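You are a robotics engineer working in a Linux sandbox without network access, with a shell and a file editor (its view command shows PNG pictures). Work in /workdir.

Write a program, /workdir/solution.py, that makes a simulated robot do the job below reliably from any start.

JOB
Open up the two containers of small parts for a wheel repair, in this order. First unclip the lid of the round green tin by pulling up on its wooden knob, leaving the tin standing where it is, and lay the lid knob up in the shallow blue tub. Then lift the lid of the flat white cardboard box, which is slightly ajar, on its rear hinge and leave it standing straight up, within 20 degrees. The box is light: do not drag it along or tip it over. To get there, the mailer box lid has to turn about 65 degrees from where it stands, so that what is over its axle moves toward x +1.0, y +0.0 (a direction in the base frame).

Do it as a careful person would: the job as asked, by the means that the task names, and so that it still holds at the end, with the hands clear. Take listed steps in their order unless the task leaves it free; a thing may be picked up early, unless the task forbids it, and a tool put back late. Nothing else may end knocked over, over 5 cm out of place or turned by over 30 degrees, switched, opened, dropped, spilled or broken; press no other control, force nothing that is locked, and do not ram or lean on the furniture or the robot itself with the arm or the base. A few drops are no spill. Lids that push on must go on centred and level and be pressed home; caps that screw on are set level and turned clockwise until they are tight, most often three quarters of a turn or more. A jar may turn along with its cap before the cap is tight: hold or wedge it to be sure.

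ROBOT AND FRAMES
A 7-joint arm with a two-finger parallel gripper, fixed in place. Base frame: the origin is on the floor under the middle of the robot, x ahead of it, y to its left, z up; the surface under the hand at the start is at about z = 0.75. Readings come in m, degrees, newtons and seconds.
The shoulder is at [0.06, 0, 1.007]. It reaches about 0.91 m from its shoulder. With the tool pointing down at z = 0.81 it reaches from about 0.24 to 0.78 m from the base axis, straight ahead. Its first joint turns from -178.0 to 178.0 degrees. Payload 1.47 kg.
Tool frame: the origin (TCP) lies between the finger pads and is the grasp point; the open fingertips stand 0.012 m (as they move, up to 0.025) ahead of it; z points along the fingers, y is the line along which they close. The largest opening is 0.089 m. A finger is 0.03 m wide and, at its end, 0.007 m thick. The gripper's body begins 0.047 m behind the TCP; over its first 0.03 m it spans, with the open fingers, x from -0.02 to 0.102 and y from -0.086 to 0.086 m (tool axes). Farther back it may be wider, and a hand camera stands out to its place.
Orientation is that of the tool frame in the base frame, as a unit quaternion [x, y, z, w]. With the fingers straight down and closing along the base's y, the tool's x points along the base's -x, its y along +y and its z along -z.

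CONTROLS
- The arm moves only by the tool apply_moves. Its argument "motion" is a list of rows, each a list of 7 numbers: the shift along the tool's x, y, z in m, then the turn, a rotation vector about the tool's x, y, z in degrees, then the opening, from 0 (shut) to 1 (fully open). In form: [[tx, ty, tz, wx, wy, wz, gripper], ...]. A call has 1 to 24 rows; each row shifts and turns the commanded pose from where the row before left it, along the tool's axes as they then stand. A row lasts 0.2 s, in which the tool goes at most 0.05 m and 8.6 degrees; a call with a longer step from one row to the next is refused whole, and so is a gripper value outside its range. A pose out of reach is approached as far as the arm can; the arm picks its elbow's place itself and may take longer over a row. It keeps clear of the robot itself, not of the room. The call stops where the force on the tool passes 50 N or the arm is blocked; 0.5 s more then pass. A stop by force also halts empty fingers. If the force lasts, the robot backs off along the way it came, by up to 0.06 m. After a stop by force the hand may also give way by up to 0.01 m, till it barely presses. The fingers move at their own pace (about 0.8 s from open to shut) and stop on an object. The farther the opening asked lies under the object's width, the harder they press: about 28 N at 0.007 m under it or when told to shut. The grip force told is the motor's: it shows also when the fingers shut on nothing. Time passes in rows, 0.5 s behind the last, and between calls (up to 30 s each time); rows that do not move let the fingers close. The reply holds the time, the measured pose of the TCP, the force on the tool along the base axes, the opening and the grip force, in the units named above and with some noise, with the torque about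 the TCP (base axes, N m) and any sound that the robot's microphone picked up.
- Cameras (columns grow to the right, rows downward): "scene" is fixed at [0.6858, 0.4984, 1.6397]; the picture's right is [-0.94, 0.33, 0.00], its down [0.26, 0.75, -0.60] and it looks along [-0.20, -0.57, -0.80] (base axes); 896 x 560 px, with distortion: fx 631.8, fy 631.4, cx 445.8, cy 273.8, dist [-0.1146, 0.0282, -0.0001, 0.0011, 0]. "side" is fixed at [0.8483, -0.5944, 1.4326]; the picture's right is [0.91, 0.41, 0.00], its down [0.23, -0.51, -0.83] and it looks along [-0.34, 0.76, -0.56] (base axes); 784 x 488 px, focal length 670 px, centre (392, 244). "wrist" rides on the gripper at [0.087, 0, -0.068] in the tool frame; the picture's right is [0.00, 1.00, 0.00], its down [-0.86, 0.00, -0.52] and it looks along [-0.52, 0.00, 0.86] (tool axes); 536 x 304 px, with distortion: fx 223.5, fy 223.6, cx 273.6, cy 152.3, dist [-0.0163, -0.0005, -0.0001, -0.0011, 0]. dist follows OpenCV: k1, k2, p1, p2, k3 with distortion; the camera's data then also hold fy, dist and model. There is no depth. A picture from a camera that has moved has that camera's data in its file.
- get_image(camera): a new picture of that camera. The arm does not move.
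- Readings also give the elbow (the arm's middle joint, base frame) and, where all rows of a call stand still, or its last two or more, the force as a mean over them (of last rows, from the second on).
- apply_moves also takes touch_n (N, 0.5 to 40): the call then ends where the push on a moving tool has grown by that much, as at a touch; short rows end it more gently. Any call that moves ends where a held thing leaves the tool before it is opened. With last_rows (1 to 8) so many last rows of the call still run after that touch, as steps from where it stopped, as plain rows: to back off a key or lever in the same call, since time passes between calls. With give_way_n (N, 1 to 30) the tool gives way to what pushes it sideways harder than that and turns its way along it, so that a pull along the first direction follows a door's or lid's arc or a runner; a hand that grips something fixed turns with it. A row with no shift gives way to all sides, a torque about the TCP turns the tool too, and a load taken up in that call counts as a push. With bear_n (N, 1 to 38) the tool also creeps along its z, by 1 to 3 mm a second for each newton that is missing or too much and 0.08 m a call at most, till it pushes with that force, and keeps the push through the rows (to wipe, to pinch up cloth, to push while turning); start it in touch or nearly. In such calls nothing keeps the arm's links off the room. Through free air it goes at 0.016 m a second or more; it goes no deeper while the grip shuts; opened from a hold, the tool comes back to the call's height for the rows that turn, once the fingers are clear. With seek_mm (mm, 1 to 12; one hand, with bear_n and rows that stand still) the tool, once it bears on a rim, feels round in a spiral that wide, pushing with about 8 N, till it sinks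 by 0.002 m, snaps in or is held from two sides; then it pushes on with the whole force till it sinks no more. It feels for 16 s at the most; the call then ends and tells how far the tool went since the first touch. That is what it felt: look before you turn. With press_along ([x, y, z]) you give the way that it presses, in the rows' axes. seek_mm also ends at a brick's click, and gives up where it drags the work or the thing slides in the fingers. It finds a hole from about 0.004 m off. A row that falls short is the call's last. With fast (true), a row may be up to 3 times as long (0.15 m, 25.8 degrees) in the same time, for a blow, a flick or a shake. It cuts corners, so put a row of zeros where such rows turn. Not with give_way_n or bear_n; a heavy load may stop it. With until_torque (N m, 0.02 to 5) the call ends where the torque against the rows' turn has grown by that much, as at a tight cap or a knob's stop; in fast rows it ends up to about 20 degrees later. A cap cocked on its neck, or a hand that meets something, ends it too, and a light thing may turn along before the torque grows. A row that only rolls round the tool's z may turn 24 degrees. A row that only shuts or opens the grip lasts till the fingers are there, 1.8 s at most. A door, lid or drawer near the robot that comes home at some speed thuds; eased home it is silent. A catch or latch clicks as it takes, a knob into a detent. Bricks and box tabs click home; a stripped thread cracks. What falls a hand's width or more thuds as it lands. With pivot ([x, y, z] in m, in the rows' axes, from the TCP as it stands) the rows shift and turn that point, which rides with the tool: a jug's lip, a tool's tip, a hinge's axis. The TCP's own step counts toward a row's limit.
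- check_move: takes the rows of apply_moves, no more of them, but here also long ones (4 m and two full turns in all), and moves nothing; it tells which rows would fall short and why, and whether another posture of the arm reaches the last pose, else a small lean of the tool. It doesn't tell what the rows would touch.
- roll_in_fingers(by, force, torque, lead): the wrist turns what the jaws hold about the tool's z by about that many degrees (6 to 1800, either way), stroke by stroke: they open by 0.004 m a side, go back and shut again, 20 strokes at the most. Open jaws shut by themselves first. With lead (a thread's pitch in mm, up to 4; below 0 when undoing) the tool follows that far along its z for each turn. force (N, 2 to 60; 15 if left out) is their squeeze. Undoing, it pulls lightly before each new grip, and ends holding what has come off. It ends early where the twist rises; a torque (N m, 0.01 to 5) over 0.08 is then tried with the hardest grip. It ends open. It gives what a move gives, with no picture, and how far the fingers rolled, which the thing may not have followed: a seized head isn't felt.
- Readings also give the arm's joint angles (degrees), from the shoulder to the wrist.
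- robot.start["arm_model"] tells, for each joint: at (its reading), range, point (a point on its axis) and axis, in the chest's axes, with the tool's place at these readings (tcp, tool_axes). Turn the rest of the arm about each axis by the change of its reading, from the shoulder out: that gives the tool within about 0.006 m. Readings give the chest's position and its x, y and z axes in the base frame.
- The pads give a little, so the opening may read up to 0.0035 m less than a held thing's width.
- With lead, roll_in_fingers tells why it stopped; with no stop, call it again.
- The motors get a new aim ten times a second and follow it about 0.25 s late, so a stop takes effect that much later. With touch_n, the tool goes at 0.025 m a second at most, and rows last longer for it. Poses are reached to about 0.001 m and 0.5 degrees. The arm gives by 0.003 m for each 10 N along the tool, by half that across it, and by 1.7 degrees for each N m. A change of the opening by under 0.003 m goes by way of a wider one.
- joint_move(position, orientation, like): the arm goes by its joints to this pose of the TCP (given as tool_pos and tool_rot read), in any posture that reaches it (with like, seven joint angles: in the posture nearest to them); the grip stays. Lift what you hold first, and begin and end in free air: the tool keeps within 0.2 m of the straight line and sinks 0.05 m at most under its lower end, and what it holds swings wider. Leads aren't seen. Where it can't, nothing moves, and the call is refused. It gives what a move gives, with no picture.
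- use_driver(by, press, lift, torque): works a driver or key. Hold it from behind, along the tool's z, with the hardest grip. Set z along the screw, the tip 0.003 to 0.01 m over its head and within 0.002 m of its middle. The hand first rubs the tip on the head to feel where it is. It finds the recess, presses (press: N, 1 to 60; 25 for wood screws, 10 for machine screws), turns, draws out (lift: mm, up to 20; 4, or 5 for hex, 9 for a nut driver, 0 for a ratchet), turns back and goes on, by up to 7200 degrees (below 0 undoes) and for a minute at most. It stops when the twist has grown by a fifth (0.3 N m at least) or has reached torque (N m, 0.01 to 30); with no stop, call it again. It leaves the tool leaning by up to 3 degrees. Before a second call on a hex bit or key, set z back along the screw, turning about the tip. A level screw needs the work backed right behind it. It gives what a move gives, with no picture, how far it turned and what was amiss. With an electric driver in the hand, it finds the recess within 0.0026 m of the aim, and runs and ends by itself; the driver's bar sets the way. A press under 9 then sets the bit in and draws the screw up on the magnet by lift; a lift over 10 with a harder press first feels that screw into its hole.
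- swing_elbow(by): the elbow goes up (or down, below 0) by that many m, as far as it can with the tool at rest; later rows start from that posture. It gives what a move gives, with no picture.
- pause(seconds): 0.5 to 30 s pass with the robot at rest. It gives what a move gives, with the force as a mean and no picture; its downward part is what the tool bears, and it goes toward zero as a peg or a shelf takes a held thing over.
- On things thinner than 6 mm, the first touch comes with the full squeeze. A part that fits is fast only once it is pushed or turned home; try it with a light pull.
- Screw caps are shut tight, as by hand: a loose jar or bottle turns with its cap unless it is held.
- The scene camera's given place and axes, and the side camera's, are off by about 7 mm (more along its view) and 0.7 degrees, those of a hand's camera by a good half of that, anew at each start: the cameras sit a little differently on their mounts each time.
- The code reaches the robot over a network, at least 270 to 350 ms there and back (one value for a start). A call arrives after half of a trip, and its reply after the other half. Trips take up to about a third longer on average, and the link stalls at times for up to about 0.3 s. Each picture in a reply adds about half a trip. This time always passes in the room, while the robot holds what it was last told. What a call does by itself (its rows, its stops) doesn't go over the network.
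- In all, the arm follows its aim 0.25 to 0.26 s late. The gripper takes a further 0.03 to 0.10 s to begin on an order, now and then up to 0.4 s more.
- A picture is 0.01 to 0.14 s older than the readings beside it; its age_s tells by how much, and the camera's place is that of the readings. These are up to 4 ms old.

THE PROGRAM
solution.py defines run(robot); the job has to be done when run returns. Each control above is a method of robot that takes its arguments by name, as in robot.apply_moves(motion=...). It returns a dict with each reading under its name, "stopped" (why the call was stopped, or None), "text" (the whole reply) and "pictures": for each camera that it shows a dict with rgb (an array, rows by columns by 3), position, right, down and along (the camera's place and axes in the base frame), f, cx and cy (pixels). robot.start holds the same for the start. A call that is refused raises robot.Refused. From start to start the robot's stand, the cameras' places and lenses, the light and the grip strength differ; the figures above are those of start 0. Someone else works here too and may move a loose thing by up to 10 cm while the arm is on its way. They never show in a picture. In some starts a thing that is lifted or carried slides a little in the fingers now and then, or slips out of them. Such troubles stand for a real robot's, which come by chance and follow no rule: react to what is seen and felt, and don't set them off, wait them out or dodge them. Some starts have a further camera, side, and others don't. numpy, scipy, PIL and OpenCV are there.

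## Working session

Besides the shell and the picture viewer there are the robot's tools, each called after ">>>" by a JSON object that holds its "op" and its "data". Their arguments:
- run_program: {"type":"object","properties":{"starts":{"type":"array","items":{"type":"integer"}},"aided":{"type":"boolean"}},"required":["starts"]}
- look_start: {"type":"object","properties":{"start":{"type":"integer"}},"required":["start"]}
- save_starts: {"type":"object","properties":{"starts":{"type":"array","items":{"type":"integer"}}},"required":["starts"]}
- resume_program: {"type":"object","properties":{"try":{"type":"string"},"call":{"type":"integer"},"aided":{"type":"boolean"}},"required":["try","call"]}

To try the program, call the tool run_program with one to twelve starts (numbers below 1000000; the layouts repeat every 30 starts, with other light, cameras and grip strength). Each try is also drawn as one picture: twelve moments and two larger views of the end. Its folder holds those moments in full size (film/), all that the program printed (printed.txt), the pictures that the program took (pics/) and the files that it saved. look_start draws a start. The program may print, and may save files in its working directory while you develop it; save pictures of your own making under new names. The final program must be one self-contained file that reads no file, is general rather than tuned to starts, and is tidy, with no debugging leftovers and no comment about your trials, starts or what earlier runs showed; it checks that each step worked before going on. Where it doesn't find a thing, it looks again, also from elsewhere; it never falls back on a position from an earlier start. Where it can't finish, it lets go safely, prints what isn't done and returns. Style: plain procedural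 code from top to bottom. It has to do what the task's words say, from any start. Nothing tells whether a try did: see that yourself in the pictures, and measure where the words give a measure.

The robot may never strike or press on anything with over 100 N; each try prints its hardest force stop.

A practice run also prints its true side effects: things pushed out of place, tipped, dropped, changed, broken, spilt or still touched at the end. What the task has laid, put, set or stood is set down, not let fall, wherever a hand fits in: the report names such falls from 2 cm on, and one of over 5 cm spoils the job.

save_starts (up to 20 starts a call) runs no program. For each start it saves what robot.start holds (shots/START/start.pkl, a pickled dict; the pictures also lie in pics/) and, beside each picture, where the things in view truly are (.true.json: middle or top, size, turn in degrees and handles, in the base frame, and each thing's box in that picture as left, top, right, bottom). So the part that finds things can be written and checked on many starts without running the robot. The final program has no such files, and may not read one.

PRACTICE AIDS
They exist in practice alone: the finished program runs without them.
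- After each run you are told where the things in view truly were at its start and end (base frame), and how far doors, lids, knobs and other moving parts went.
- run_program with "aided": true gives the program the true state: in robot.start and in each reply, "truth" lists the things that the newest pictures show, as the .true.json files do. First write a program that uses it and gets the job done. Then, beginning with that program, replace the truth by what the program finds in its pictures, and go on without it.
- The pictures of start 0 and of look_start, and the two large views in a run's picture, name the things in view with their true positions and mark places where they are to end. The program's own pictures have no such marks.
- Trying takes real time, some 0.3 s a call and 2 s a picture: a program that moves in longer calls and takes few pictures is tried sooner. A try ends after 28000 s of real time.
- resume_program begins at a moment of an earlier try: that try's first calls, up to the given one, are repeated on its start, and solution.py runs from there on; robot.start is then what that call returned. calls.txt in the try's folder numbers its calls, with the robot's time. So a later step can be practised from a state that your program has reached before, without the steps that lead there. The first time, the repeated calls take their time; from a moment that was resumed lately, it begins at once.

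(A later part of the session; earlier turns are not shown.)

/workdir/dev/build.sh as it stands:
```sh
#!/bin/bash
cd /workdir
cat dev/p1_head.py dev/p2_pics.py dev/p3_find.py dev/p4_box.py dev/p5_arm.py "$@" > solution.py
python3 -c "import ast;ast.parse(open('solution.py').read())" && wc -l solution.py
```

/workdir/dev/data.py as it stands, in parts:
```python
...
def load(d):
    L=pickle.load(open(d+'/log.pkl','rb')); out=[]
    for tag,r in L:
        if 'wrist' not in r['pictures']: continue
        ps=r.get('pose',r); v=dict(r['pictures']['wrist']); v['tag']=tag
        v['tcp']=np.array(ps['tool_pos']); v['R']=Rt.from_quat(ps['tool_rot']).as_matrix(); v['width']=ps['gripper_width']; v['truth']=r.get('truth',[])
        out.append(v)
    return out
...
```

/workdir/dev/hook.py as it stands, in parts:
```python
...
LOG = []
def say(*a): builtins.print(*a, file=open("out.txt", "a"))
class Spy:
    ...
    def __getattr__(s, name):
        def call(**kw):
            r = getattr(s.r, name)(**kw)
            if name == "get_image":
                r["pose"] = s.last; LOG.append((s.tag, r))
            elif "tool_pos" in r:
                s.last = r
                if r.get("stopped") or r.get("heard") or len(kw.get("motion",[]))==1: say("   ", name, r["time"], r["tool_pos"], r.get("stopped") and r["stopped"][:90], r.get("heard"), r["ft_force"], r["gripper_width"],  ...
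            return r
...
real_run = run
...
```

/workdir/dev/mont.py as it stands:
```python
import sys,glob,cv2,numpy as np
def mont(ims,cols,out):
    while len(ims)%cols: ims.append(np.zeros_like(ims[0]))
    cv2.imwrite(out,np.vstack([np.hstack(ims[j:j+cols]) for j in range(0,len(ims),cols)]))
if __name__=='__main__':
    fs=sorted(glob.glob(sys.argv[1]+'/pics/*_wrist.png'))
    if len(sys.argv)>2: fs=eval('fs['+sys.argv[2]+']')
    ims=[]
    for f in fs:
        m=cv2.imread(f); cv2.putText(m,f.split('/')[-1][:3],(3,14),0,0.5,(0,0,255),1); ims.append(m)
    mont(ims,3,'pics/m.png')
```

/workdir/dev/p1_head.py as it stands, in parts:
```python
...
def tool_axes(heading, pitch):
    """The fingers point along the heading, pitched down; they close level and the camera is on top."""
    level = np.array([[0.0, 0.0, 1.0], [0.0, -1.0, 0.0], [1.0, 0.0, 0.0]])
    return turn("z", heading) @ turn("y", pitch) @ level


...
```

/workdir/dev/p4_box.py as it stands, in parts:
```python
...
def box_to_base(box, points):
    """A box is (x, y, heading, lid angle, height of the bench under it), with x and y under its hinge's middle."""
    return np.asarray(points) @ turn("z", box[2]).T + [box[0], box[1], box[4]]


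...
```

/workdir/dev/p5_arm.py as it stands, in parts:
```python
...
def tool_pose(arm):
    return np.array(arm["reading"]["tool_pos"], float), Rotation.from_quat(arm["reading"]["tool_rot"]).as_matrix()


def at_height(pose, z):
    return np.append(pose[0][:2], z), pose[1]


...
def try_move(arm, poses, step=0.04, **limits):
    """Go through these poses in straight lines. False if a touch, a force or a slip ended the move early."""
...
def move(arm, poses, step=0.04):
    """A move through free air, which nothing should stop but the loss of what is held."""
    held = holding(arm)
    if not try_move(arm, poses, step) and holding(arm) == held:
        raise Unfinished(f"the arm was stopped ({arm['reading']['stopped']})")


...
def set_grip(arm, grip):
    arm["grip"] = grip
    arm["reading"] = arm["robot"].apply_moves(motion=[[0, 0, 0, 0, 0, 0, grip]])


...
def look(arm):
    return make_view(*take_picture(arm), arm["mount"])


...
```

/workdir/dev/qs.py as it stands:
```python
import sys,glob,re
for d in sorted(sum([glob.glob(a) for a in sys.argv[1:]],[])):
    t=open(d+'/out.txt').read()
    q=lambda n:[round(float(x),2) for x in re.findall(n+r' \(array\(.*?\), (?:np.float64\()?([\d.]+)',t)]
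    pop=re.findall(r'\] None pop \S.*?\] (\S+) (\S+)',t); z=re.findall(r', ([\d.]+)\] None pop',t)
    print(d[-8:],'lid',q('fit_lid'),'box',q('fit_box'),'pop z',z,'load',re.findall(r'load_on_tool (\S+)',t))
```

View /workdir/pics/m.png

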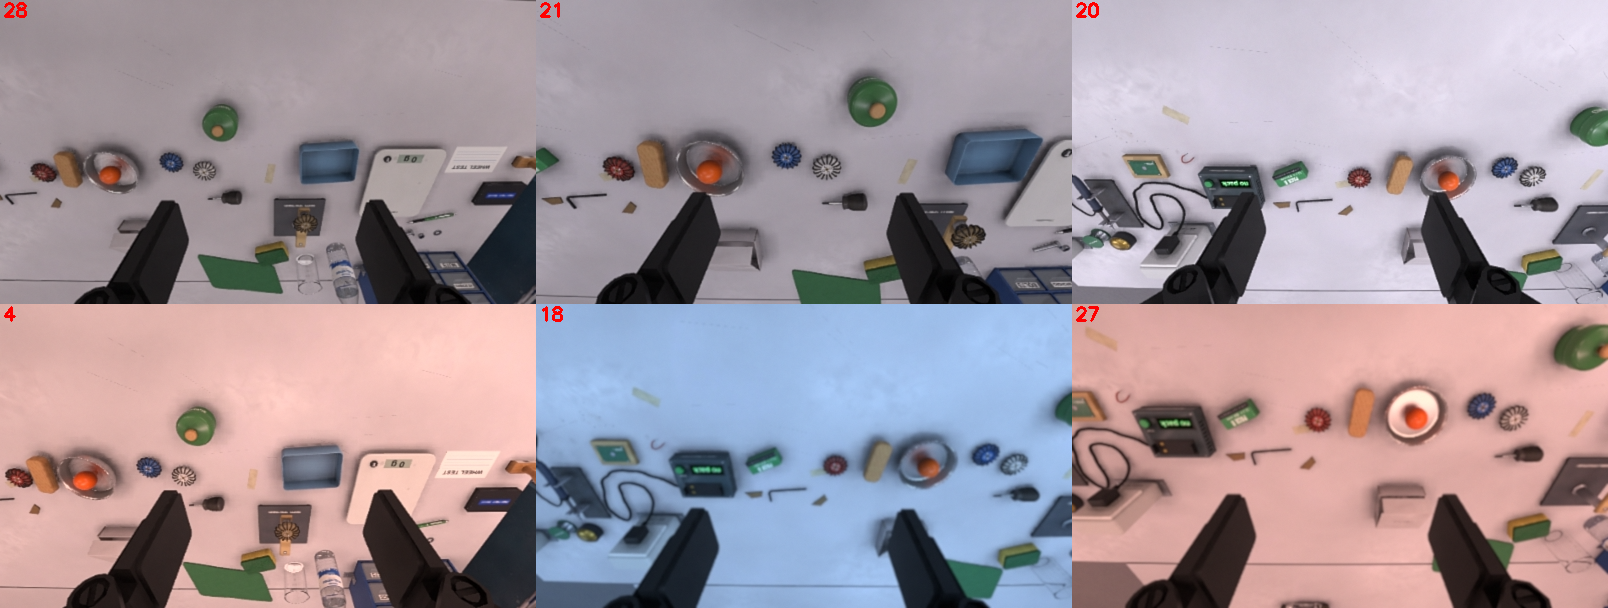

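>>> {"op": "run_program", "data": {"starts": [230,217,18,27,28]}}

```text
start 230: the program ran to its end; ended at 136 s after 74 calls; force stops 0; side effects: none; picture: runs/014_start230/film.png
truly, at the start (base frame, m): screw tin middle [0.45, 0.25, 0.77], turned -90.0 degrees; mailer box lid middle [0.815, -0.019, 0.812], turned to 25.0 degrees (shut 0.0, open 170.0); lid middle [0.45, 0.25, 0.798], turned -90.0 degrees; white spare wheel middle [0.585, 0.19, 0.758], turned -90.0 degrees; blue spare wheel middle [0.56, 0.115, 0.758], turned -90.0 degrees; brown spare wheel middle [0.66, 0.43, 0.857], turned -90.0 degrees; sponge tub middle [0.555, 0.485, 0.767], turned -86.0 degrees
truly, at the end (base frame, m): screw tin middle [0.449, 0.251, 0.77], turned -90.0 degrees; mailer box lid middle [0.881, -0.019, 0.855], turned to 91.7 degrees (shut 0.0, open 170.0); orange ball middle [0.575, -0.02, 0.785], turned -90.0 degrees; parts dish middle [0.575, -0.02, 0.767], turned -90.0 degrees; wheel brush middle [0.57, -0.125, 0.767], turned -10.0 degrees; blue spare wheel middle [0.56, 0.115, 0.758], turned -90.0 degrees; o-ring middle [0.795, -0.044, 0.753], turned -90.0 degrees; o-ring middle [0.798, 0.009, 0.753], turned -90.0 degrees; o-ring middle [0.803, -0.019, 0.753], turned -90.0 degrees; mailer box middle [0.824, -0.02, 0.767], turned -90.0 degrees; red spare wheel middle [0.59, -0.21, 0.758], turned -90.0 degrees; o-ring middle [0.838, 0.0, 0.753], turned -90.0 degrees; o-ring middle [0.848, -0.035, 0.753], turned -90.0 degrees; white spare wheel middle [0.585, 0.19, 0.758], turned -90.0 degrees; wood offcut middle [0.703, -0.24, 0.751], turned -50.0 degrees; stubby screwdriver middle [0.67, 0.23, 0.766], turned -80.0 degrees
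truly, parts that move: mailer box lid turns from 0 (shut) to 170 (open) degrees: 25 at the start, 25 to 91.7 on the way, 91.7 at the end; charger start button slides from 0 (shut) to 2 (open) mm: -0 at the start, -0 to -0 on the way, -0 at the end; stand arm turns from 0 (shut) to 90 (open) degrees: 0 at the start, 0 to 0 on the way, 0 at the end; bench scale tare button slides from 0 (shut) to 2 (open) mm: -0 at the start, -0 to -0 on the way, -0 at the end; stand spindle turns from 0 (shut) to 360 (open) degrees: -0 at the start, -0 to -0 on the way, -0 at the end
Done: lay the tin's lid in the tub.
Done: stand the box's lid upright.

start 217: the program ran to its end; ended at 138 s after 73 calls; force stops 0; side effects: none; picture: runs/014_start217/film.png
truly, at the start (base frame, m): screw tin middle [0.4, 0.3, 0.77], turned -90.0 degrees; mailer box lid middle [0.765, 0.031, 0.812], turned to 25.0 degrees (shut 0.0, open 170.0); lid middle [0.4, 0.3, 0.798], turned -90.0 degrees; brown spare wheel middle [0.61, 0.48, 0.857], turned -90.0 degrees; sponge tub middle [0.505, 0.535, 0.767], turned -86.0 degrees; stand arm middle [0.661, 0.48, 0.826], turned to 0.0 degrees (shut 0.0, open 90.0); white spare wheel middle [0.535, 0.24, 0.758], turned -90.0 degrees
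truly, at the end (base frame, m): screw tin middle [0.4, 0.302, 0.77], turned -90.0 degrees; mailer box lid middle [0.83, 0.031, 0.855], turned to 91.8 degrees (shut 0.0, open 170.0); orange ball middle [0.525, 0.03, 0.785], turned -90.0 degrees; parts dish middle [0.525, 0.03, 0.767], turned -90.0 degrees; wheel brush middle [0.52, -0.075, 0.767], turned -10.0 degrees; blue spare wheel middle [0.51, 0.165, 0.758], turned -90.0 degrees; o-ring middle [0.744, 0.007, 0.753], turned -90.0 degrees; o-ring middle [0.747, 0.06, 0.753], turned -90.0 degrees; o-ring middle [0.752, 0.032, 0.753], turned -90.0 degrees; mailer box middle [0.774, 0.031, 0.767], turned -90.0 degrees; red spare wheel middle [0.54, -0.16, 0.758], turned -90.0 degrees; o-ring middle [0.787, 0.05, 0.753], turned -90.0 degrees; o-ring middle [0.797, 0.015, 0.753], turned -90.0 degrees; white spare wheel middle [0.535, 0.24, 0.758], turned -90.0 degrees; wood offcut middle [0.653, -0.19, 0.751], turned -50.0 degrees; stubby screwdriver middle [0.62, 0.28, 0.766], turned -80.0 degrees
truly, parts that move: mailer box lid turns from 0 (shut) to 170 (open) degrees: 25 at the start, 25 to 91.8 on the way, 91.8 at the end; stand arm turns from 0 (shut) to 90 (open) degrees: 0 at the start, 0 to 0 on the way, 0 at the end; charger start button slides from 0 (shut) to 2 (open) mm: -0 at the start, -0 to -0 on the way, -0 at the end; bench scale tare button slides from 0 (shut) to 2 (open) mm: -0 at the start, -0 to -0 on the way, -0 at the end
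Done: lay the tin's lid in the tub.
Done: stand the box's lid upright.

start 18: the program ran to its end; ended at 127 s after 72 calls; force stops 0; side effects: none; picture: runs/014_start18/film.png
truly, at the start (base frame, m): screw tin middle [0.4, 0.35, 0.77], turned -90.0 degrees; mailer box lid middle [0.765, 0.081, 0.812], turned to 25.0 degrees (shut 0.0, open 170.0); spare battery pack middle [0.525, -0.265, 0.763], turned -66.0 degrees; red spare wheel middle [0.54, -0.11, 0.758], turned -90.0 degrees; wheel brush middle [0.52, -0.025, 0.767], turned -10.0 degrees; orange ball middle [0.525, 0.08, 0.785], turned -90.0 degrees; hex key middle [0.63, -0.22, 0.752], turned -85.0 degrees
truly, at the end (base frame, m): screw tin middle [0.401, 0.349, 0.77], turned -90.0 degrees; mailer box lid middle [0.831, 0.081, 0.855], turned to 92.6 degrees (shut 0.0, open 170.0); orange ball middle [0.525, 0.08, 0.785], turned -90.0 degrees; parts dish middle [0.525, 0.08, 0.767], turned -90.0 degrees; wheel brush middle [0.52, -0.025, 0.767], turned -10.0 degrees; o-ring middle [0.744, 0.057, 0.753], turned -90.0 degrees; blue spare wheel middle [0.51, 0.215, 0.758], turned -90.0 degrees; o-ring middle [0.747, 0.11, 0.753], turned -90.0 degrees; o-ring middle [0.752, 0.082, 0.753], turned -90.0 degrees; mailer box middle [0.774, 0.081, 0.767], turned -90.0 degrees; red spare wheel middle [0.54, -0.11, 0.758], turned -90.0 degrees; o-ring middle [0.787, 0.1, 0.753], turned -90.0 degrees; o-ring middle [0.797, 0.065, 0.753], turned -90.0 degrees; white spare wheel middle [0.535, 0.29, 0.758], turned -90.0 degrees; wood offcut middle [0.653, -0.14, 0.751], turned -50.0 degrees; stubby screwdriver middle [0.62, 0.33, 0.766], turned -80.0 degrees
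truly, parts that move: mailer box lid turns from 0 (shut) to 170 (open) degrees: 25 at the start, 25 to 92.6 on the way, 92.6 at the end; charger start button slides from 0 (shut) to 2 (open) mm: -0 at the start, -0 to -0 on the way, -0 at the end; stand arm turns from 0 (shut) to 90 (open) degrees: 0 at the start, 0 to 0 on the way, 0 at the end; bench scale tare button slides from 0 (shut) to 2 (open) mm: -0 at the start, -0 to -0 on the way, -0 at the end
Done: lay the tin's lid in the tub.
Done: stand the box's lid upright.

start 27: the program ran to its end; ended at 132 s after 72 calls; force stops 0; side effects: none; picture: runs/014_start27/film.png
truly, at the start (base frame, m): screw tin middle [0.4, 0.3, 0.77], turned -90.0 degrees; mailer box lid middle [0.765, 0.031, 0.812], turned to 25.0 degrees (shut 0.0, open 170.0); wheel brush middle [0.52, -0.075, 0.767], turned -10.0 degrees; orange ball middle [0.525, 0.03, 0.785], turned -90.0 degrees; red spare wheel middle [0.54, -0.16, 0.758], turned -90.0 degrees; parts dish middle [0.525, 0.03, 0.767], turned -90.0 degrees; spare battery pack middle [0.525, -0.315, 0.763], turned -66.0 degrees; wood offcut middle [0.653, -0.19, 0.751], turned -50.0 degrees; hex key middle [0.63, -0.27, 0.752], turned -85.0 degrees
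truly, at the end (base frame, m): screw tin middle [0.401, 0.299, 0.77], turned -90.0 degrees; mailer box lid middle [0.83, 0.031, 0.855], turned to 92.9 degrees (shut 0.0, open 170.0); orange ball middle [0.525, 0.03, 0.785], turned -90.0 degrees; parts dish middle [0.525, 0.03, 0.767], turned -90.0 degrees; wheel brush middle [0.52, -0.075, 0.767], turned -10.0 degrees; blue spare wheel middle [0.51, 0.165, 0.758], turned -90.0 degrees; o-ring middle [0.743, 0.007, 0.753], turned -90.0 degrees; o-ring middle [0.746, 0.06, 0.753], turned -90.0 degrees; o-ring middle [0.751, 0.032, 0.753], turned -90.0 degrees; mailer box middle [0.773, 0.031, 0.767], turned -90.0 degrees; red spare wheel middle [0.54, -0.16, 0.758], turned -90.0 degrees; o-ring middle [0.786, 0.05, 0.753], turned -90.0 degrees; o-ring middle [0.796, 0.015, 0.753], turned -90.0 degrees; white spare wheel middle [0.535, 0.24, 0.758], turned -90.0 degrees; wood offcut middle [0.653, -0.19, 0.751], turned -50.0 degrees; stubby screwdriver middle [0.62, 0.28, 0.766], turned -80.0 degrees
truly, parts that move: mailer box lid turns from 0 (shut) to 170 (open) degrees: 25 at the start, 25 to 92.9 on the way, 92.9 at the end; charger start button slides from 0 (shut) to 2 (open) mm: -0 at the start, -0 to -0 on the way, -0 at the end; stand arm turns from 0 (shut) to 90 (open) degrees: 0 at the start, 0 to 0 on the way, 0 at the end; bench scale tare button slides from 0 (shut) to 2 (open) mm: -0 at the start, -0 to -0 on the way, -0 at the end
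Done: lay the tin's lid in the tub.
Done: stand the box's lid upright.

start 28: the program ran to its end; ended at 136 s after 72 calls; force stops 0; side effects: none; picture: runs/014_start28/film.png
truly, at the start (base frame, m): screw tin middle [0.45, 0.3, 0.77], turned -90.0 degrees; mailer box lid middle [0.815, 0.031, 0.812], turned to 25.0 degrees (shut 0.0, open 170.0); lid middle [0.45, 0.3, 0.798], turned -90.0 degrees; brown spare wheel middle [0.66, 0.48, 0.857], turned -90.0 degrees; sponge tub middle [0.555, 0.535, 0.767], turned -86.0 degrees
truly, at the end (base frame, m): screw tin middle [0.449, 0.301, 0.77], turned -90.0 degrees; mailer box lid middle [0.88, 0.031, 0.855], turned to 92.0 degrees (shut 0.0, open 170.0); orange ball middle [0.575, 0.03, 0.785], turned -90.0 degrees; parts dish middle [0.575, 0.03, 0.767], turned -90.0 degrees; wheel brush middle [0.57, -0.075, 0.767], turned -10.0 degrees; blue spare wheel middle [0.56, 0.165, 0.758], turned -90.0 degrees; o-ring middle [0.794, 0.007, 0.753], turned -90.0 degrees; o-ring middle [0.797, 0.06, 0.753], turned -90.0 degrees; o-ring middle [0.802, 0.032, 0.753], turned -90.0 degrees; mailer box middle [0.823, 0.031, 0.767], turned -90.0 degrees; red spare wheel middle [0.59, -0.16, 0.758], turned -90.0 degrees; o-ring middle [0.837, 0.05, 0.753], turned -90.0 degrees; o-ring middle [0.847, 0.015, 0.753], turned -90.0 degrees; white spare wheel middle [0.585, 0.24, 0.758], turned -90.0 degrees; wood offcut middle [0.703, -0.19, 0.751], turned -50.0 degrees; stubby screwdriver middle [0.67, 0.28, 0.766], turned -80.0 degrees
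truly, parts that move: mailer box lid turns from 0 (shut) to 170 (open) degrees: 25 at the start, 25 to 92 on the way, 92 at the end; charger start button slides from 0 (shut) to 2 (open) mm: -0 at the start, -0 to -0 on the way, -0 at the end; stand arm turns from 0 (shut) to 90 (open) degrees: 0 at the start, 0 to 0 on the way, 0 at the end; bench scale tare button slides from 0 (shut) to 2 (open) mm: -0 at the start, -0 to -0 on the way, -0 at the end
Done: lay the tin's lid in the tub.
Done: stand the box's lid upright.
```

```bash
cd /workdir; python3 dev/qs.py 'runs/014*'; grep -h -E "measure_box|mount" runs/014*/out.txt | cut -c1-100; python3 - <<'E'
import sys,glob,cv2; sys.path.insert(0,'dev')
from mont import mont
ims=[]
for d in ('runs/014_start230','runs/014_start217','runs/014_start18'):
    fs=sorted(glob.glob(d+'/pics/*_wrist.png'))
    ims+=[cv2.imread(fs[i]) for i in (-12,-9,-1)]
mont(ims,3,'pics/m.png')
E
```

```text
_start18 lid [0.95, 0.99, 0.98, 0.94, 0.85, 0.85, 0.93, 0.9, 0.97, 0.9] box [0.52, 0.61, 0.61, 0.52, 0.51, 0.57] pop z ['0.8558'] load ['0.1', '0.35']
start217 lid [0.99, 1.0, 1.0, 0.98, 0.9, 0.87, 0.78, 0.87, 0.95, 0.9] box [0.54, 0.7, 0.67, 0.63, 0.58, 0.63] pop z ['0.8305'] load ['-0.09', '0.24']
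start230 lid [1.0, 0.99, 1.0, 0.96, 0.87, 0.82, 0.81, 0.91, 0.98, 0.91] box [0.61, 0.6, 0.6, 0.55, 0.55, 0.71] pop z ['0.8552'] load ['-0.05', '0.28']
_start27 lid [0.98, 0.97, 1.0, 0.96, 0.94, 0.87, 0.81, 0.93, 0.98, 0.93] box [0.63, 0.68, 0.69, 0.63, 0.65, 0.69] pop z ['0.8562'] load ['0.1', '0.05']
_start28 lid [0.88, 0.99, 1.0, 0.95, 0.98, 0.85, 0.94, 0.97, 0.91, 0.97, 0.88] box [0.48, 0.63, 0.5, 0.56, 0.54, 0.67] pop z ['0.8573'] load ['-0.18', '0.23']
11.9 4 mount_error [ 0.0046  0.0042  0.0014 -0.2703]
77.7 15 measure_box (array([ 0.8315,  0.0806, -0.145 , 23.7709,  0.7517]),)
98.5 19 measure_box (array([ 0.8327,  0.0805, -0.1412, 45.4806,  0.7512]),)
124.0 23 measure_box (array([ 0.8334,  0.0804,  0.3708, 92.1508,  0.7503]),)
12.6 4 mount_error [-0.0002 -0.0074  0.0006 -0.0832]
81.8 15 measure_box (array([ 0.8307,  0.032 , -0.1552, 23.4974,  0.7523]),)
108.3 19 measure_box (array([ 0.8322,  0.0313, -0.3078, 45.2092,  0.7499]),)
135.0 23 measure_box (array([ 0.8323,  0.0319,  0.0345, 91.7157,  0.7495]),)
12.6 4 mount_error [0.0015 0.0033 0.0038 0.4378]
84.4 15 measure_box (array([ 0.8803, -0.0201, -0.2941, 23.8293,  0.7519]),)
108.2 19 measure_box (array([ 0.8821, -0.02  ,  0.002 , 44.9964,  0.7506]),)
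133.0 23 measure_box (array([ 0.8827, -0.0199, -0.1357, 91.4978,  0.7499]),)
12.7 4 mount_error [-0.0036  0.0031 -0.0005 -0.1227]
81.7 15 measure_box (array([ 0.8322,  0.0309,  0.0921, 23.4062,  0.7523]),)
102.3 19 measure_box (array([ 0.8327,  0.03  , -0.4235, 45.0469,  0.7512]),)
128.7 23 measure_box (array([ 0.8325,  0.0307,  0.2984, 92.2894,  0.7513]),)
12.6 4 mount_error [0.0033 0.0011 0.0006 0.3371]
83.5 16 measure_box (array([ 0.8815,  0.0332,  0.1262, 23.4565,  0.7521]),)
107.8 20 measure_box (array([ 0.883 ,  0.0319, -0.7827, 44.8616,  0.7503]),)
132.4 24 measure_box (array([ 0.8825,  0.0326,  0.2091, 91.3122,  0.7518]),)
```

View /workdir/pics/m.png

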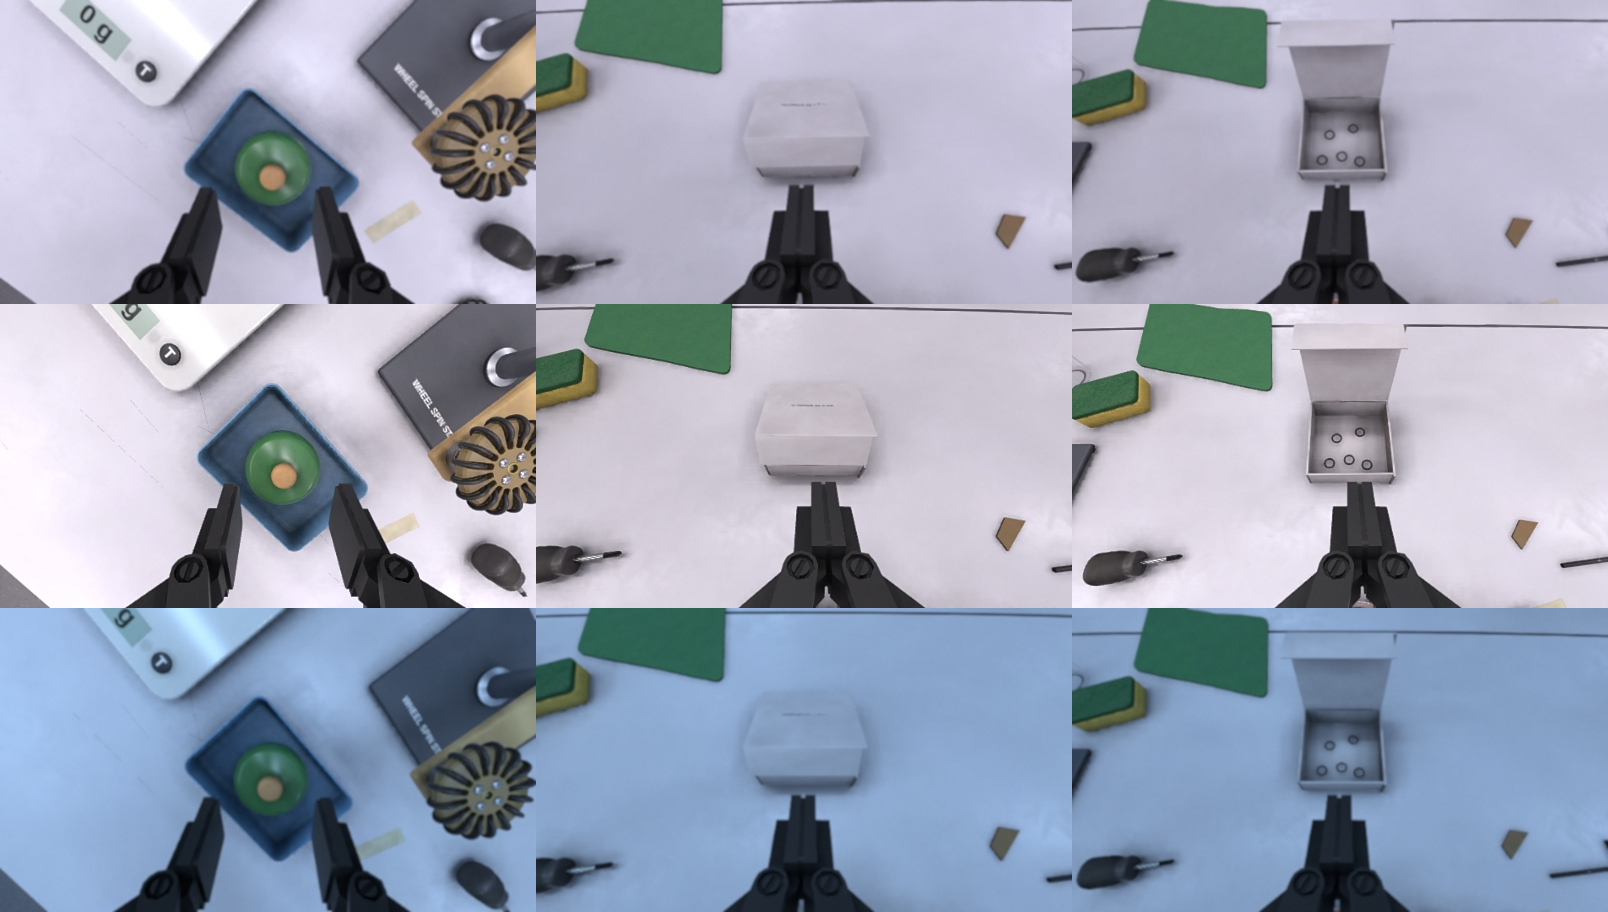

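```bash
cd /workdir; cat > dev/mkfault.py <<'E'
import pickle,sys,json
F=json.loads(sys.argv[1])
T={tuple(pickle.load(open(f'shots/{k}/start.pkl','rb'))['tool_pos']):v for k,v in F.items()}
open('dev/x2.py','w').write('FAULTS='+repr(T)+'\n'+open('dev/faults.py').read())
E
cat > dev/faults.py <<'E'
def once(name, change, nth=1):
    f = globals()[name]; n = [0]
    def g(*a, **k):
        n[0] += 1
        return change(f, *a, **k) if n[0] == nth else f(*a, **k)
    globals()[name] = g
def true(robot, name):
    for _, r in LOG[::-1]:
        for t in r.get("truth", []):
            if t["name"] == name and not (name == "lid" and t["size"][0] < 0.05): return t
def dev_run(robot):
    p = np.array(robot.start["tool_pos"])
    fault = min(FAULTS.items(), key=lambda kv: np.linalg.norm(p - kv[0]))[1]
    say("FAULT", fault)
    if fault[0] == "slip":
        def slip(f, arm, tub, lid):
            f(arm, np.append(lid[:2] + fault[1] * (tub[:2] - lid[:2]), 0) + [*fault[2:4], 0], lid)
            set_grip(arm, 0.6); arm["robot"].pause(seconds=1); try_move(arm, [at_height(tool_pose(arm), 0.875)]); set_grip(arm, 0); look(arm)
            say("DROPPED", true(robot, "lid"))
        once("carry_over", slip)
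    if fault[0] == "stale":
        once("lay_in_tub", lambda f, arm, tub: f(arm, tub + [*fault[1], 0]))
        once("lift_lid", lambda f, arm, lid: f(arm, lid + [*fault[2], 0, 0, 0]))
        once("measure_box", lambda f, arm, box: f(arm, box + [*fault[3], 0, 0, 0]))
    if fault[0] == "shove":
        def shove(f, arm, box):
            for a, b in fault[1]:
                R = tool_axes(0, 65); P = lambda q, z: (box_to_base(box, [*q, z]) - 0.025 * R[:, 2], R)
                move(arm, [P(a, 0.15)]); move(arm, [P(a, 0.018)], 0.02); move(arm, [P(b, 0.018)], 0.005)
                move(arm, [P(np.array(b) + 0.3 * (np.array(a) - b), 0.018), P(np.array(b) + 0.3 * (np.array(a) - b), 0.17)], 0.02)
            look(arm); say("SHOVED", true(robot, "mailer box lid"), true(robot, "mailer box"))
            return f(arm, box)
        once("measure_box", shove)
    if fault[-1] == "lidonly":
        globals()["stand_box_lid_up"] = lambda arm, views: None
    if fault[-1] == "boxonly":
        globals()["put_lid_in_tub"] = lambda arm, views: None
    real_run(robot)
    say("END", true(robot, "lid"), true(robot, "sponge tub"), true(robot, "screw tin"))
E
python3 dev/mkfault.py '{"200":["slip",0.0,0,0,"lidonly"],"201":["slip",0.1,0,0,"lidonly"],"202":["slip",0.2,0,0,"lidonly"],"203":["slip",0.5,0,0,"lidonly"],"204":["slip",0.72,0,0,"lidonly"],"205":["slip",0.86,0,0,"lidonly"]}'; dev/build.sh dev/hook.py dev/x2.py
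```

```text
909 solution.py
```

>>> {"op": "run_program", "data": {"starts": [200,201,202,203,204,205], "aided": true}}

```text
start 200: the program ran to its end; ended at 96 s after 60 calls; force stops 0; side effects: none; picture: runs/015_start200/film.png
truly, at the start (base frame, m): screw tin middle [0.45, 0.25, 0.77], turned -90.0 degrees; mailer box lid middle [0.815, -0.019, 0.812], turned to 25.0 degrees (shut 0.0, open 170.0); lid middle [0.45, 0.25, 0.798], turned -90.0 degrees; blue spare wheel middle [0.56, 0.115, 0.758], turned -90.0 degrees; white spare wheel middle [0.585, 0.19, 0.758], turned -90.0 degrees; orange ball middle [0.575, -0.02, 0.785], turned -90.0 degrees; parts dish middle [0.575, -0.02, 0.767], turned -90.0 degrees; brown spare wheel middle [0.66, 0.43, 0.857], turned -90.0 degrees; stubby screwdriver middle [0.67, 0.23, 0.766], turned -80.0 degrees
truly, at the end (base frame, m): screw tin middle [0.449, 0.252, 0.77], turned -91.0 degrees; mailer box lid middle [0.815, -0.019, 0.812], turned to 25.0 degrees (shut 0.0, open 170.0); brown spare wheel middle [0.66, 0.43, 0.857], turned -90.0 degrees; lid middle [0.552, 0.48, 0.776], turned -74.0 degrees; sponge tub middle [0.555, 0.485, 0.767], turned -86.0 degrees; stand arm middle [0.711, 0.43, 0.826], turned to 0.0 degrees (shut 0.0, open 90.0); bench scale tare button middle [0.544, 0.625, 0.769], slid to -0.0 (shut 0.0, open 0.002); spin stand middle [0.755, 0.43, 0.785], turned -90.0 degrees; bench scale middle [0.63, 0.68, 0.759], turned -90.0 degrees; stubby screwdriver middle [0.67, 0.23, 0.766], turned -80.0 degrees; white spare wheel middle [0.585, 0.19, 0.758], turned -90.0 degrees; lid middle [0.9, 0.56, 0.96], turned -90.0 degrees; water bottle middle [0.9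, 0.56, 0.856], turned -90.0 degrees; blue spare wheel middle [0.56, 0.115, 0.758], turned -90.0 degrees
truly, parts that move: mailer box lid turns from 0 (shut) to 170 (open) degrees: 25 at the start, 25 to 25 on the way, 25 at the end; charger start button slides from 0 (shut) to 2 (open) mm: -0 at the start, -0 to -0 on the way, -0 at the end; stand arm turns from 0 (shut) to 90 (open) degrees: 0 at the start, 0 to 0 on the way, 0 at the end; bench scale tare button slides from 0 (shut) to 2 (open) mm: -0 at the start, -0 to -0 on the way, -0 at the end
Done: lay the tin's lid in the tub.
Done: stand the box's lid upright.

start 201: the program ran to its end; ended at 88 s after 57 calls; force stops 0; side effects: none; picture: runs/015_start201/film.png
truly, at the start (base frame, m): screw tin middle [0.45, 0.3, 0.77], turned -90.0 degrees; mailer box lid middle [0.815, 0.031, 0.812], turned to 25.0 degrees (shut 0.0, open 170.0); wheel brush middle [0.57, -0.075, 0.767], turned -10.0 degrees; orange ball middle [0.575, 0.03, 0.785], turned -90.0 degrees; red spare wheel middle [0.59, -0.16, 0.758], turned -90.0 degrees; parts dish middle [0.575, 0.03, 0.767], turned -90.0 degrees; spare battery pack middle [0.575, -0.315, 0.763], turned -66.0 degrees; wood offcut middle [0.703, -0.19, 0.751], turned -50.0 degrees; blue spare wheel middle [0.56, 0.165, 0.758], turned -90.0 degrees; hex key middle [0.68, -0.27, 0.752], turned -85.0 degrees
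truly, at the end (base frame, m): screw tin middle [0.45, 0.3, 0.77], turned -90.0 degrees; mailer box lid middle [0.815, 0.031, 0.812], turned to 25.0 degrees (shut 0.0, open 170.0); charger start button middle [0.583, -0.489, 0.785], slid to -0.0 (shut 0.0, open 0.002); spare battery pack middle [0.575, -0.315, 0.763], turned -66.0 degrees; pack charger middle [0.612, -0.45, 0.774], turned -90.0 degrees; motor lead middle [0.541, -0.543, 0.751], turned -65.0 degrees
truly, parts that move: mailer box lid turns from 0 (shut) to 170 (open) degrees: 25 at the start, 25 to 25 on the way, 25 at the end; charger start button slides from 0 (shut) to 2 (open) mm: -0 at the start, -0 to -0 on the way, -0 at the end; stand arm turns from 0 (shut) to 90 (open) degrees: 0 at the start, 0 to 0 on the way, 0 at the end; bench scale tare button slides from 0 (shut) to 2 (open) mm: -0 at the start, -0 to -0 on the way, -0 at the end
Not done: lay the tin's lid in the tub; stand the box's lid upright. Reason: the tin's lid is nowhere to be seen.

start 202: the program ran to its end; ended at 109 s after 70 calls; force stops 0; side effects: none; picture: runs/015_start202/film.png
truly, at the start (base frame, m): screw tin middle [0.4, 0.35, 0.77], turned -90.0 degrees; mailer box lid middle [0.765, 0.081, 0.812], turned to 25.0 degrees (shut 0.0, open 170.0); orange ball middle [0.525, 0.08, 0.785], turned -90.0 degrees; parts dish middle [0.525, 0.08, 0.767], turned -90.0 degrees; wheel brush middle [0.52, -0.025, 0.767], turned -10.0 degrees; blue spare wheel middle [0.51, 0.215, 0.758], turned -90.0 degrees; red spare wheel middle [0.54, -0.11, 0.758], turned -90.0 degrees; white spare wheel middle [0.535, 0.29, 0.758], turned -90.0 degrees; lid middle [0.4, 0.35, 0.798],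 turned -90.0 degrees; wood offcut middle [0.653, -0.14, 0.751], turned -50.0 degrees; o-ring middle [0.742, 0.057, 0.753], turned -90.0 degrees
truly, at the end (base frame, m): screw tin middle [0.4, 0.35, 0.77], turned -90.0 degrees; mailer box lid middle [0.765, 0.081, 0.812], turned to 25.0 degrees (shut 0.0, open 170.0); lid middle [0.418, 0.395, 0.79], turned -82.0 degrees; brown spare wheel middle [0.61, 0.53, 0.857], turned -90.0 degrees; white spare wheel middle [0.535, 0.29, 0.758], turned -90.0 degrees; blue spare wheel middle [0.51, 0.215, 0.758], turned -90.0 degrees; stubby screwdriver middle [0.62, 0.33, 0.766], turned -80.0 degrees; sponge tub middle [0.505, 0.585, 0.767], turned -86.0 degrees; stand arm middle [0.661, 0.53, 0.826], turned to 0.0 degrees (shut 0.0, open 90.0); orange ball middle [0.525, 0.08, 0.785], turned -90.0 degrees; parts dish middle [0.525, 0.08, 0.767], turned -90.0 degrees; spin stand middle [0.705, 0.53, 0.785], turned -90.0 degrees
truly, parts that move: mailer box lid turns from 0 (shut) to 170 (open) degrees: 25 at the start, 25 to 25 on the way, 25 at the end; charger start button slides from 0 (shut) to 2 (open) mm: -0 at the start, -0 to -0 on the way, -0 at the end; stand arm turns from 0 (shut) to 90 (open) degrees: 0 at the start, 0 to 0 on the way, 0 at the end; bench scale tare button slides from 0 (shut) to 2 (open) mm: -0 at the start, -0 to -0 on the way, -0 at the end
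Not done: lay the tin's lid in the tub; stand the box's lid upright. Reason: the tin's lid cannot be measured.

start 203: the program ran to its end; ended at 98 s after 61 calls; force stops 0; side effects: none; picture: runs/015_start203/film.png
truly, at the start (base frame, m): screw tin middle [0.4, 0.3, 0.77], turned -90.0 degrees; mailer box lid middle [0.765, 0.031, 0.812], turned to 25.0 degrees (shut 0.0, open 170.0); wheel brush middle [0.52, -0.075, 0.767], turned -10.0 degrees; orange ball middle [0.525, 0.03, 0.785], turned -90.0 degrees; parts dish middle [0.525, 0.03, 0.767], turned -90.0 degrees; red spare wheel middle [0.54, -0.16, 0.758], turned -90.0 degrees; wood offcut middle [0.653, -0.19, 0.751], turned -50.0 degrees; blue spare wheel middle [0.51, 0.165, 0.758], turned -90.0 degrees; spare battery pack middle [0.525, -0.315, 0.763], turned -66.0 degrees; hex key middle [0.63, -0.27, 0.752], turned -85.0 degrees; o-ring middle [0.75, 0.032, 0.753], turned -90.0 degrees; white spare wheel middle [0.535, 0.24, 0.758], turned -90.0 degrees; mailer box middle [0.771, 0.031, 0.767], turned -90.0 degrees
truly, at the end (base frame, m): screw tin middle [0.401, 0.299, 0.77], turned -90.0 degrees; mailer box lid middle [0.765, 0.031, 0.812], turned to 25.0 degrees (shut 0.0, open 170.0); brown spare wheel middle [0.61, 0.48, 0.857], turned -90.0 degrees; lid middle [0.507, 0.535, 0.776], turned -86.0 degrees; sponge tub middle [0.505, 0.535, 0.767], turned -86.0 degrees; stand arm middle [0.661, 0.48, 0.826], turned to 0.0 degrees (shut 0.0, open 90.0); bench scale tare button middle [0.494, 0.675, 0.769], slid to -0.0 (shut 0.0, open 0.002); spin stand middle [0.705, 0.48, 0.785], turned -90.0 degrees; bench scale middle [0.58, 0.73, 0.759], turned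 -90.0 degrees; stubby screwdriver middle [0.62, 0.28, 0.766], turned -80.0 degrees; white spare wheel middle [0.535, 0.24, 0.758], turned -90.0 degrees; water bottle middle [0.85, 0.61, 0.856], turned -90.0 degrees; blue spare wheel middle [0.51, 0.165, 0.758], turned -90.0 degrees; sponge middle [0.855, 0.405, 0.766]
truly, parts that move: mailer box lid turns from 0 (shut) to 170 (open) degrees: 25 at the start, 25 to 25 on the way, 25 at the end; charger start button slides from 0 (shut) to 2 (open) mm: -0 at the start, -0 to -0 on the way, -0 at the end; stand arm turns from 0 (shut) to 90 (open) degrees: 0 at the start, 0 to 0 on the way, 0 at the end; bench scale tare button slides from 0 (shut) to 2 (open) mm: -0 at the start, -0 to -0 on the way, -0 at the end
Done: lay the tin's lid in the tub.
Done: stand the box's lid upright.

start 204: the program ran to its end; ended at 92 s after 55 calls; force stops 0; side effects: none; picture: runs/015_start204/film.png
truly, at the start (base frame, m): screw tin middle [0.45, 0.25, 0.77], turned -90.0 degrees; mailer box lid middle [0.815, -0.019, 0.812], turned to 25.0 degrees (shut 0.0, open 170.0); orange ball middle [0.575, -0.02, 0.785], turned -90.0 degrees; wheel brush middle [0.57, -0.125, 0.767], turned -10.0 degrees; parts dish middle [0.575, -0.02, 0.767], turned -90.0 degrees; red spare wheel middle [0.59, -0.21, 0.758], turned -90.0 degrees
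truly, at the end (base frame, m): screw tin middle [0.45, 0.25, 0.77], turned -90.0 degrees; mailer box lid middle [0.815, -0.019, 0.812], turned to 25.0 degrees (shut 0.0, open 170.0); charger start button middle [0.583, -0.539, 0.785], slid to -0.0 (shut 0.0, open 0.002); spare battery pack middle [0.575, -0.365, 0.763], turned -66.0 degrees; pack charger middle [0.612, -0.5, 0.774], turned -90.0 degrees; motor lead middle [0.541, -0.593, 0.751], turned -65.0 degrees
truly, parts that move: mailer box lid turns from 0 (shut) to 170 (open) degrees: 25 at the start, 25 to 25 on the way, 25 at the end; charger start button slides from 0 (shut) to 2 (open) mm: -0 at the start, -0 to -0 on the way, -0 at the end; stand arm turns from 0 (shut) to 90 (open) degrees: 0 at the start, 0 to 0 on the way, 0 at the end; bench scale tare button slides from 0 (shut) to 2 (open) mm: -0 at the start, -0 to -0 on the way, -0 at the end
Not done: lay the tin's lid in the tub; stand the box's lid upright. Reason: the tin's lid is nowhere to be seen.

start 205: the program ran to its end; ended at 68 s after 40 calls; force stops 0; side effects: none; picture: runs/015_start205/film.png
truly, at the start (base frame, m): screw tin middle [0.45, 0.3, 0.77], turned -90.0 degrees; mailer box lid middle [0.815, 0.031, 0.812], turned to 25.0 degrees (shut 0.0, open 170.0); lid middle [0.45, 0.3, 0.798], turned -90.0 degrees; blue spare wheel middle [0.56, 0.165, 0.758], turned -90.0 degrees; white spare wheel middle [0.585, 0.24, 0.758], turned -90.0 degrees; orange ball middle [0.575, 0.03, 0.785], turned -90.0 degrees
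truly, at the end (base frame, m): screw tin middle [0.45, 0.301, 0.77], turned -90.0 degrees; mailer box lid middle [0.815, 0.031, 0.812], turned to 25.0 degrees (shut 0.0, open 170.0); brown spare wheel middle [0.66, 0.48, 0.857], turned -90.0 degrees; lid middle [0.555, 0.518, 0.776], turned -83.0 degrees; sponge tub middle [0.555, 0.535, 0.767], turned -86.0 degrees; stand arm middle [0.711, 0.48, 0.826], turned to 0.0 degrees (shut 0.0, open 90.0); bench scale tare button middle [0.544, 0.675, 0.769], slid to -0.0 (shut 0.0, open 0.002); spin stand middle [0.755, 0.48, 0.785], turned -90.0 degrees; bench scale middle [0.63, 0.73, 0.759], turned -90.0 degrees; stubby screwdriver middle [0.67, 0.28, 0.766], turned -80.0 degrees; white spare wheel middle [0.585, 0.24, 0.758], turned -90.0 degrees; lid middle [0.9, 0.61, 0.96], turned -90.0 degrees; water bottle middle [0.9, 0.61, 0.856], turned -90.0 degrees; blue spare wheel middle [0.56, 0.165, 0.758], turned -90.0 degrees; sponge middle [0.905, 0.405, 0.766]
truly, parts that move: mailer box lid turns from 0 (shut) to 170 (open) degrees: 25 at the start, 25 to 25 on the way, 25 at the end; charger start button slides from 0 (shut) to 2 (open) mm: -0 at the start, -0 to -0 on the way, -0 at the end; stand arm turns from 0 (shut) to 90 (open) degrees: 0 at the start, 0 to 0 on the way, 0 at the end; bench scale tare button slides from 0 (shut) to 2 (open) mm: -0 at the start, -0 to -0 on the way, -0 at the end
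Done: lay the tin's lid in the tub.
Done: stand the box's lid upright.
```

```bash
cd /workdir; grep -h -E "DROPPED" runs/015*/out.txt | cut -c1-220; grep -A14 DROPPED runs/015_start202/out.txt | cut -c1-150; python3 - <<'E'
import sys,glob,cv2; sys.path.insert(0,'dev')
from mont import mont
ims=[]
for s in (201,202,204):
    fs=sorted(glob.glob(f'runs/015_start{s}/pics/*_wrist.png'))
    ims+=[cv2.imread(fs[i]) for i in (9,10,11)]
mont(ims,3,'pics/m.png')
E
```

```text
DROPPED {'name': 'lid', 'centre': [0.45, 0.251, 0.799], 'size': [0.071, 0.071, 0.044], 'yaw': -84.0, 'tilt': 0, 'foot_top_z': [0.777, 0.821], 'handles': [[0.45, 0.251, 0.817]]}
DROPPED {'name': 'lid', 'centre': [0.509, 0.432, 0.771], 'size': [0.071, 0.071, 0.044], 'yaw': 42.0, 'tilt': 133, 'foot_top_z': [0.722, 0.82], 'handles': [[0.506, 0.42, 0.759]]}
DROPPED {'name': 'lid', 'centre': [0.418, 0.395, 0.79], 'size': [0.071, 0.071, 0.044], 'yaw': -82.0, 'tilt': 45, 'foot_top_z': [0.742, 0.839], 'handles': [[0.423, 0.406, 0.803]]}
DROPPED {'name': 'lid', 'centre': [0.439, 0.432, 0.772], 'size': [0.071, 0.071, 0.044], 'yaw': -87.0, 'tilt': 0, 'foot_top_z': [0.75, 0.794], 'handles': [[0.439, 0.432, 0.789]]}
DROPPED {'name': 'lid', 'centre': [0.474, 0.339, 0.772], 'size': [0.071, 0.071, 0.044], 'yaw': -3.0, 'tilt': 180, 'foot_top_z': [0.75, 0.794], 'handles': [[0.474, 0.339, 0.754]]}
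DROPPED {'name': 'lid', 'centre': [0.555, 0.518, 0.776], 'size': [0.071, 0.071, 0.044], 'yaw': -83.0, 'tilt': 0, 'foot_top_z': [0.754, 0.798], 'handles': [[0.555, 0.518, 0.793]]}
DROPPED {'name': 'lid', 'centre': [0.418, 0.395, 0.79], 'size': [0.071, 0.071, 0.044], 'yaw': -82.0, 'tilt': 45, 'foot_top_z': [0.742, 0.839], 'handle
56.1 10 lay_in_tub [ 0.5052  0.5857 93.8367]
    apply_moves 58.5 [0.4154, 0.3914, 0.8748] None None [0.1, -0.5, 0.1] 0.0486 0.1
60.4 11 fit_lid (array([  0.4233,   0.4071,   0.8   , -39.8867,  19.5982]), np.float64(0.9625))
60.4 11 search (array([  0.4233,   0.4071,   0.8   , -39.8867,  19.5982]),)
68.3 14 fit_lid (array([  0.4249,   0.4071,   0.7968, -40.4068,  19.574 ]), np.float64(0.963302752293578))
68.3 14 search (array([  0.4249,   0.4071,   0.7968, -40.4068,  19.574 ]),)
77.3 17 fit_lid (array([  0.4247,   0.4074,   0.7973, -40.2725,  19.6663]), np.float64(0.9821428571428571))
77.3 17 search (array([  0.4247,   0.4074,   0.7973, -40.2725,  19.6663]),)
86.6 20 fit_lid (array([  0.4254,   0.4076,   0.7963, -40.3897,  19.6402]), np.float64(0.9649122807017544))
86.6 20 search (array([  0.4254,   0.4076,   0.7963, -40.3897,  19.6402]),)
94.2 23 fit_lid (array([  0.4258,   0.4071,   0.7958, -40.4387,  20.5839]), np.float64(0.9911504424778761))
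94.2 23 search (array([  0.4258,   0.4071,   0.7958, -40.4387,  20.5839]),)
101.9 26 fit_lid (array([  0.4243,   0.4072,   0.7985, -40.4028,  19.9019]), np.float64(0.9203539823008849))
101.9 26 search (array([  0.4243,   0.4072,   0.7985, -40.4028,  19.9019]),)
```

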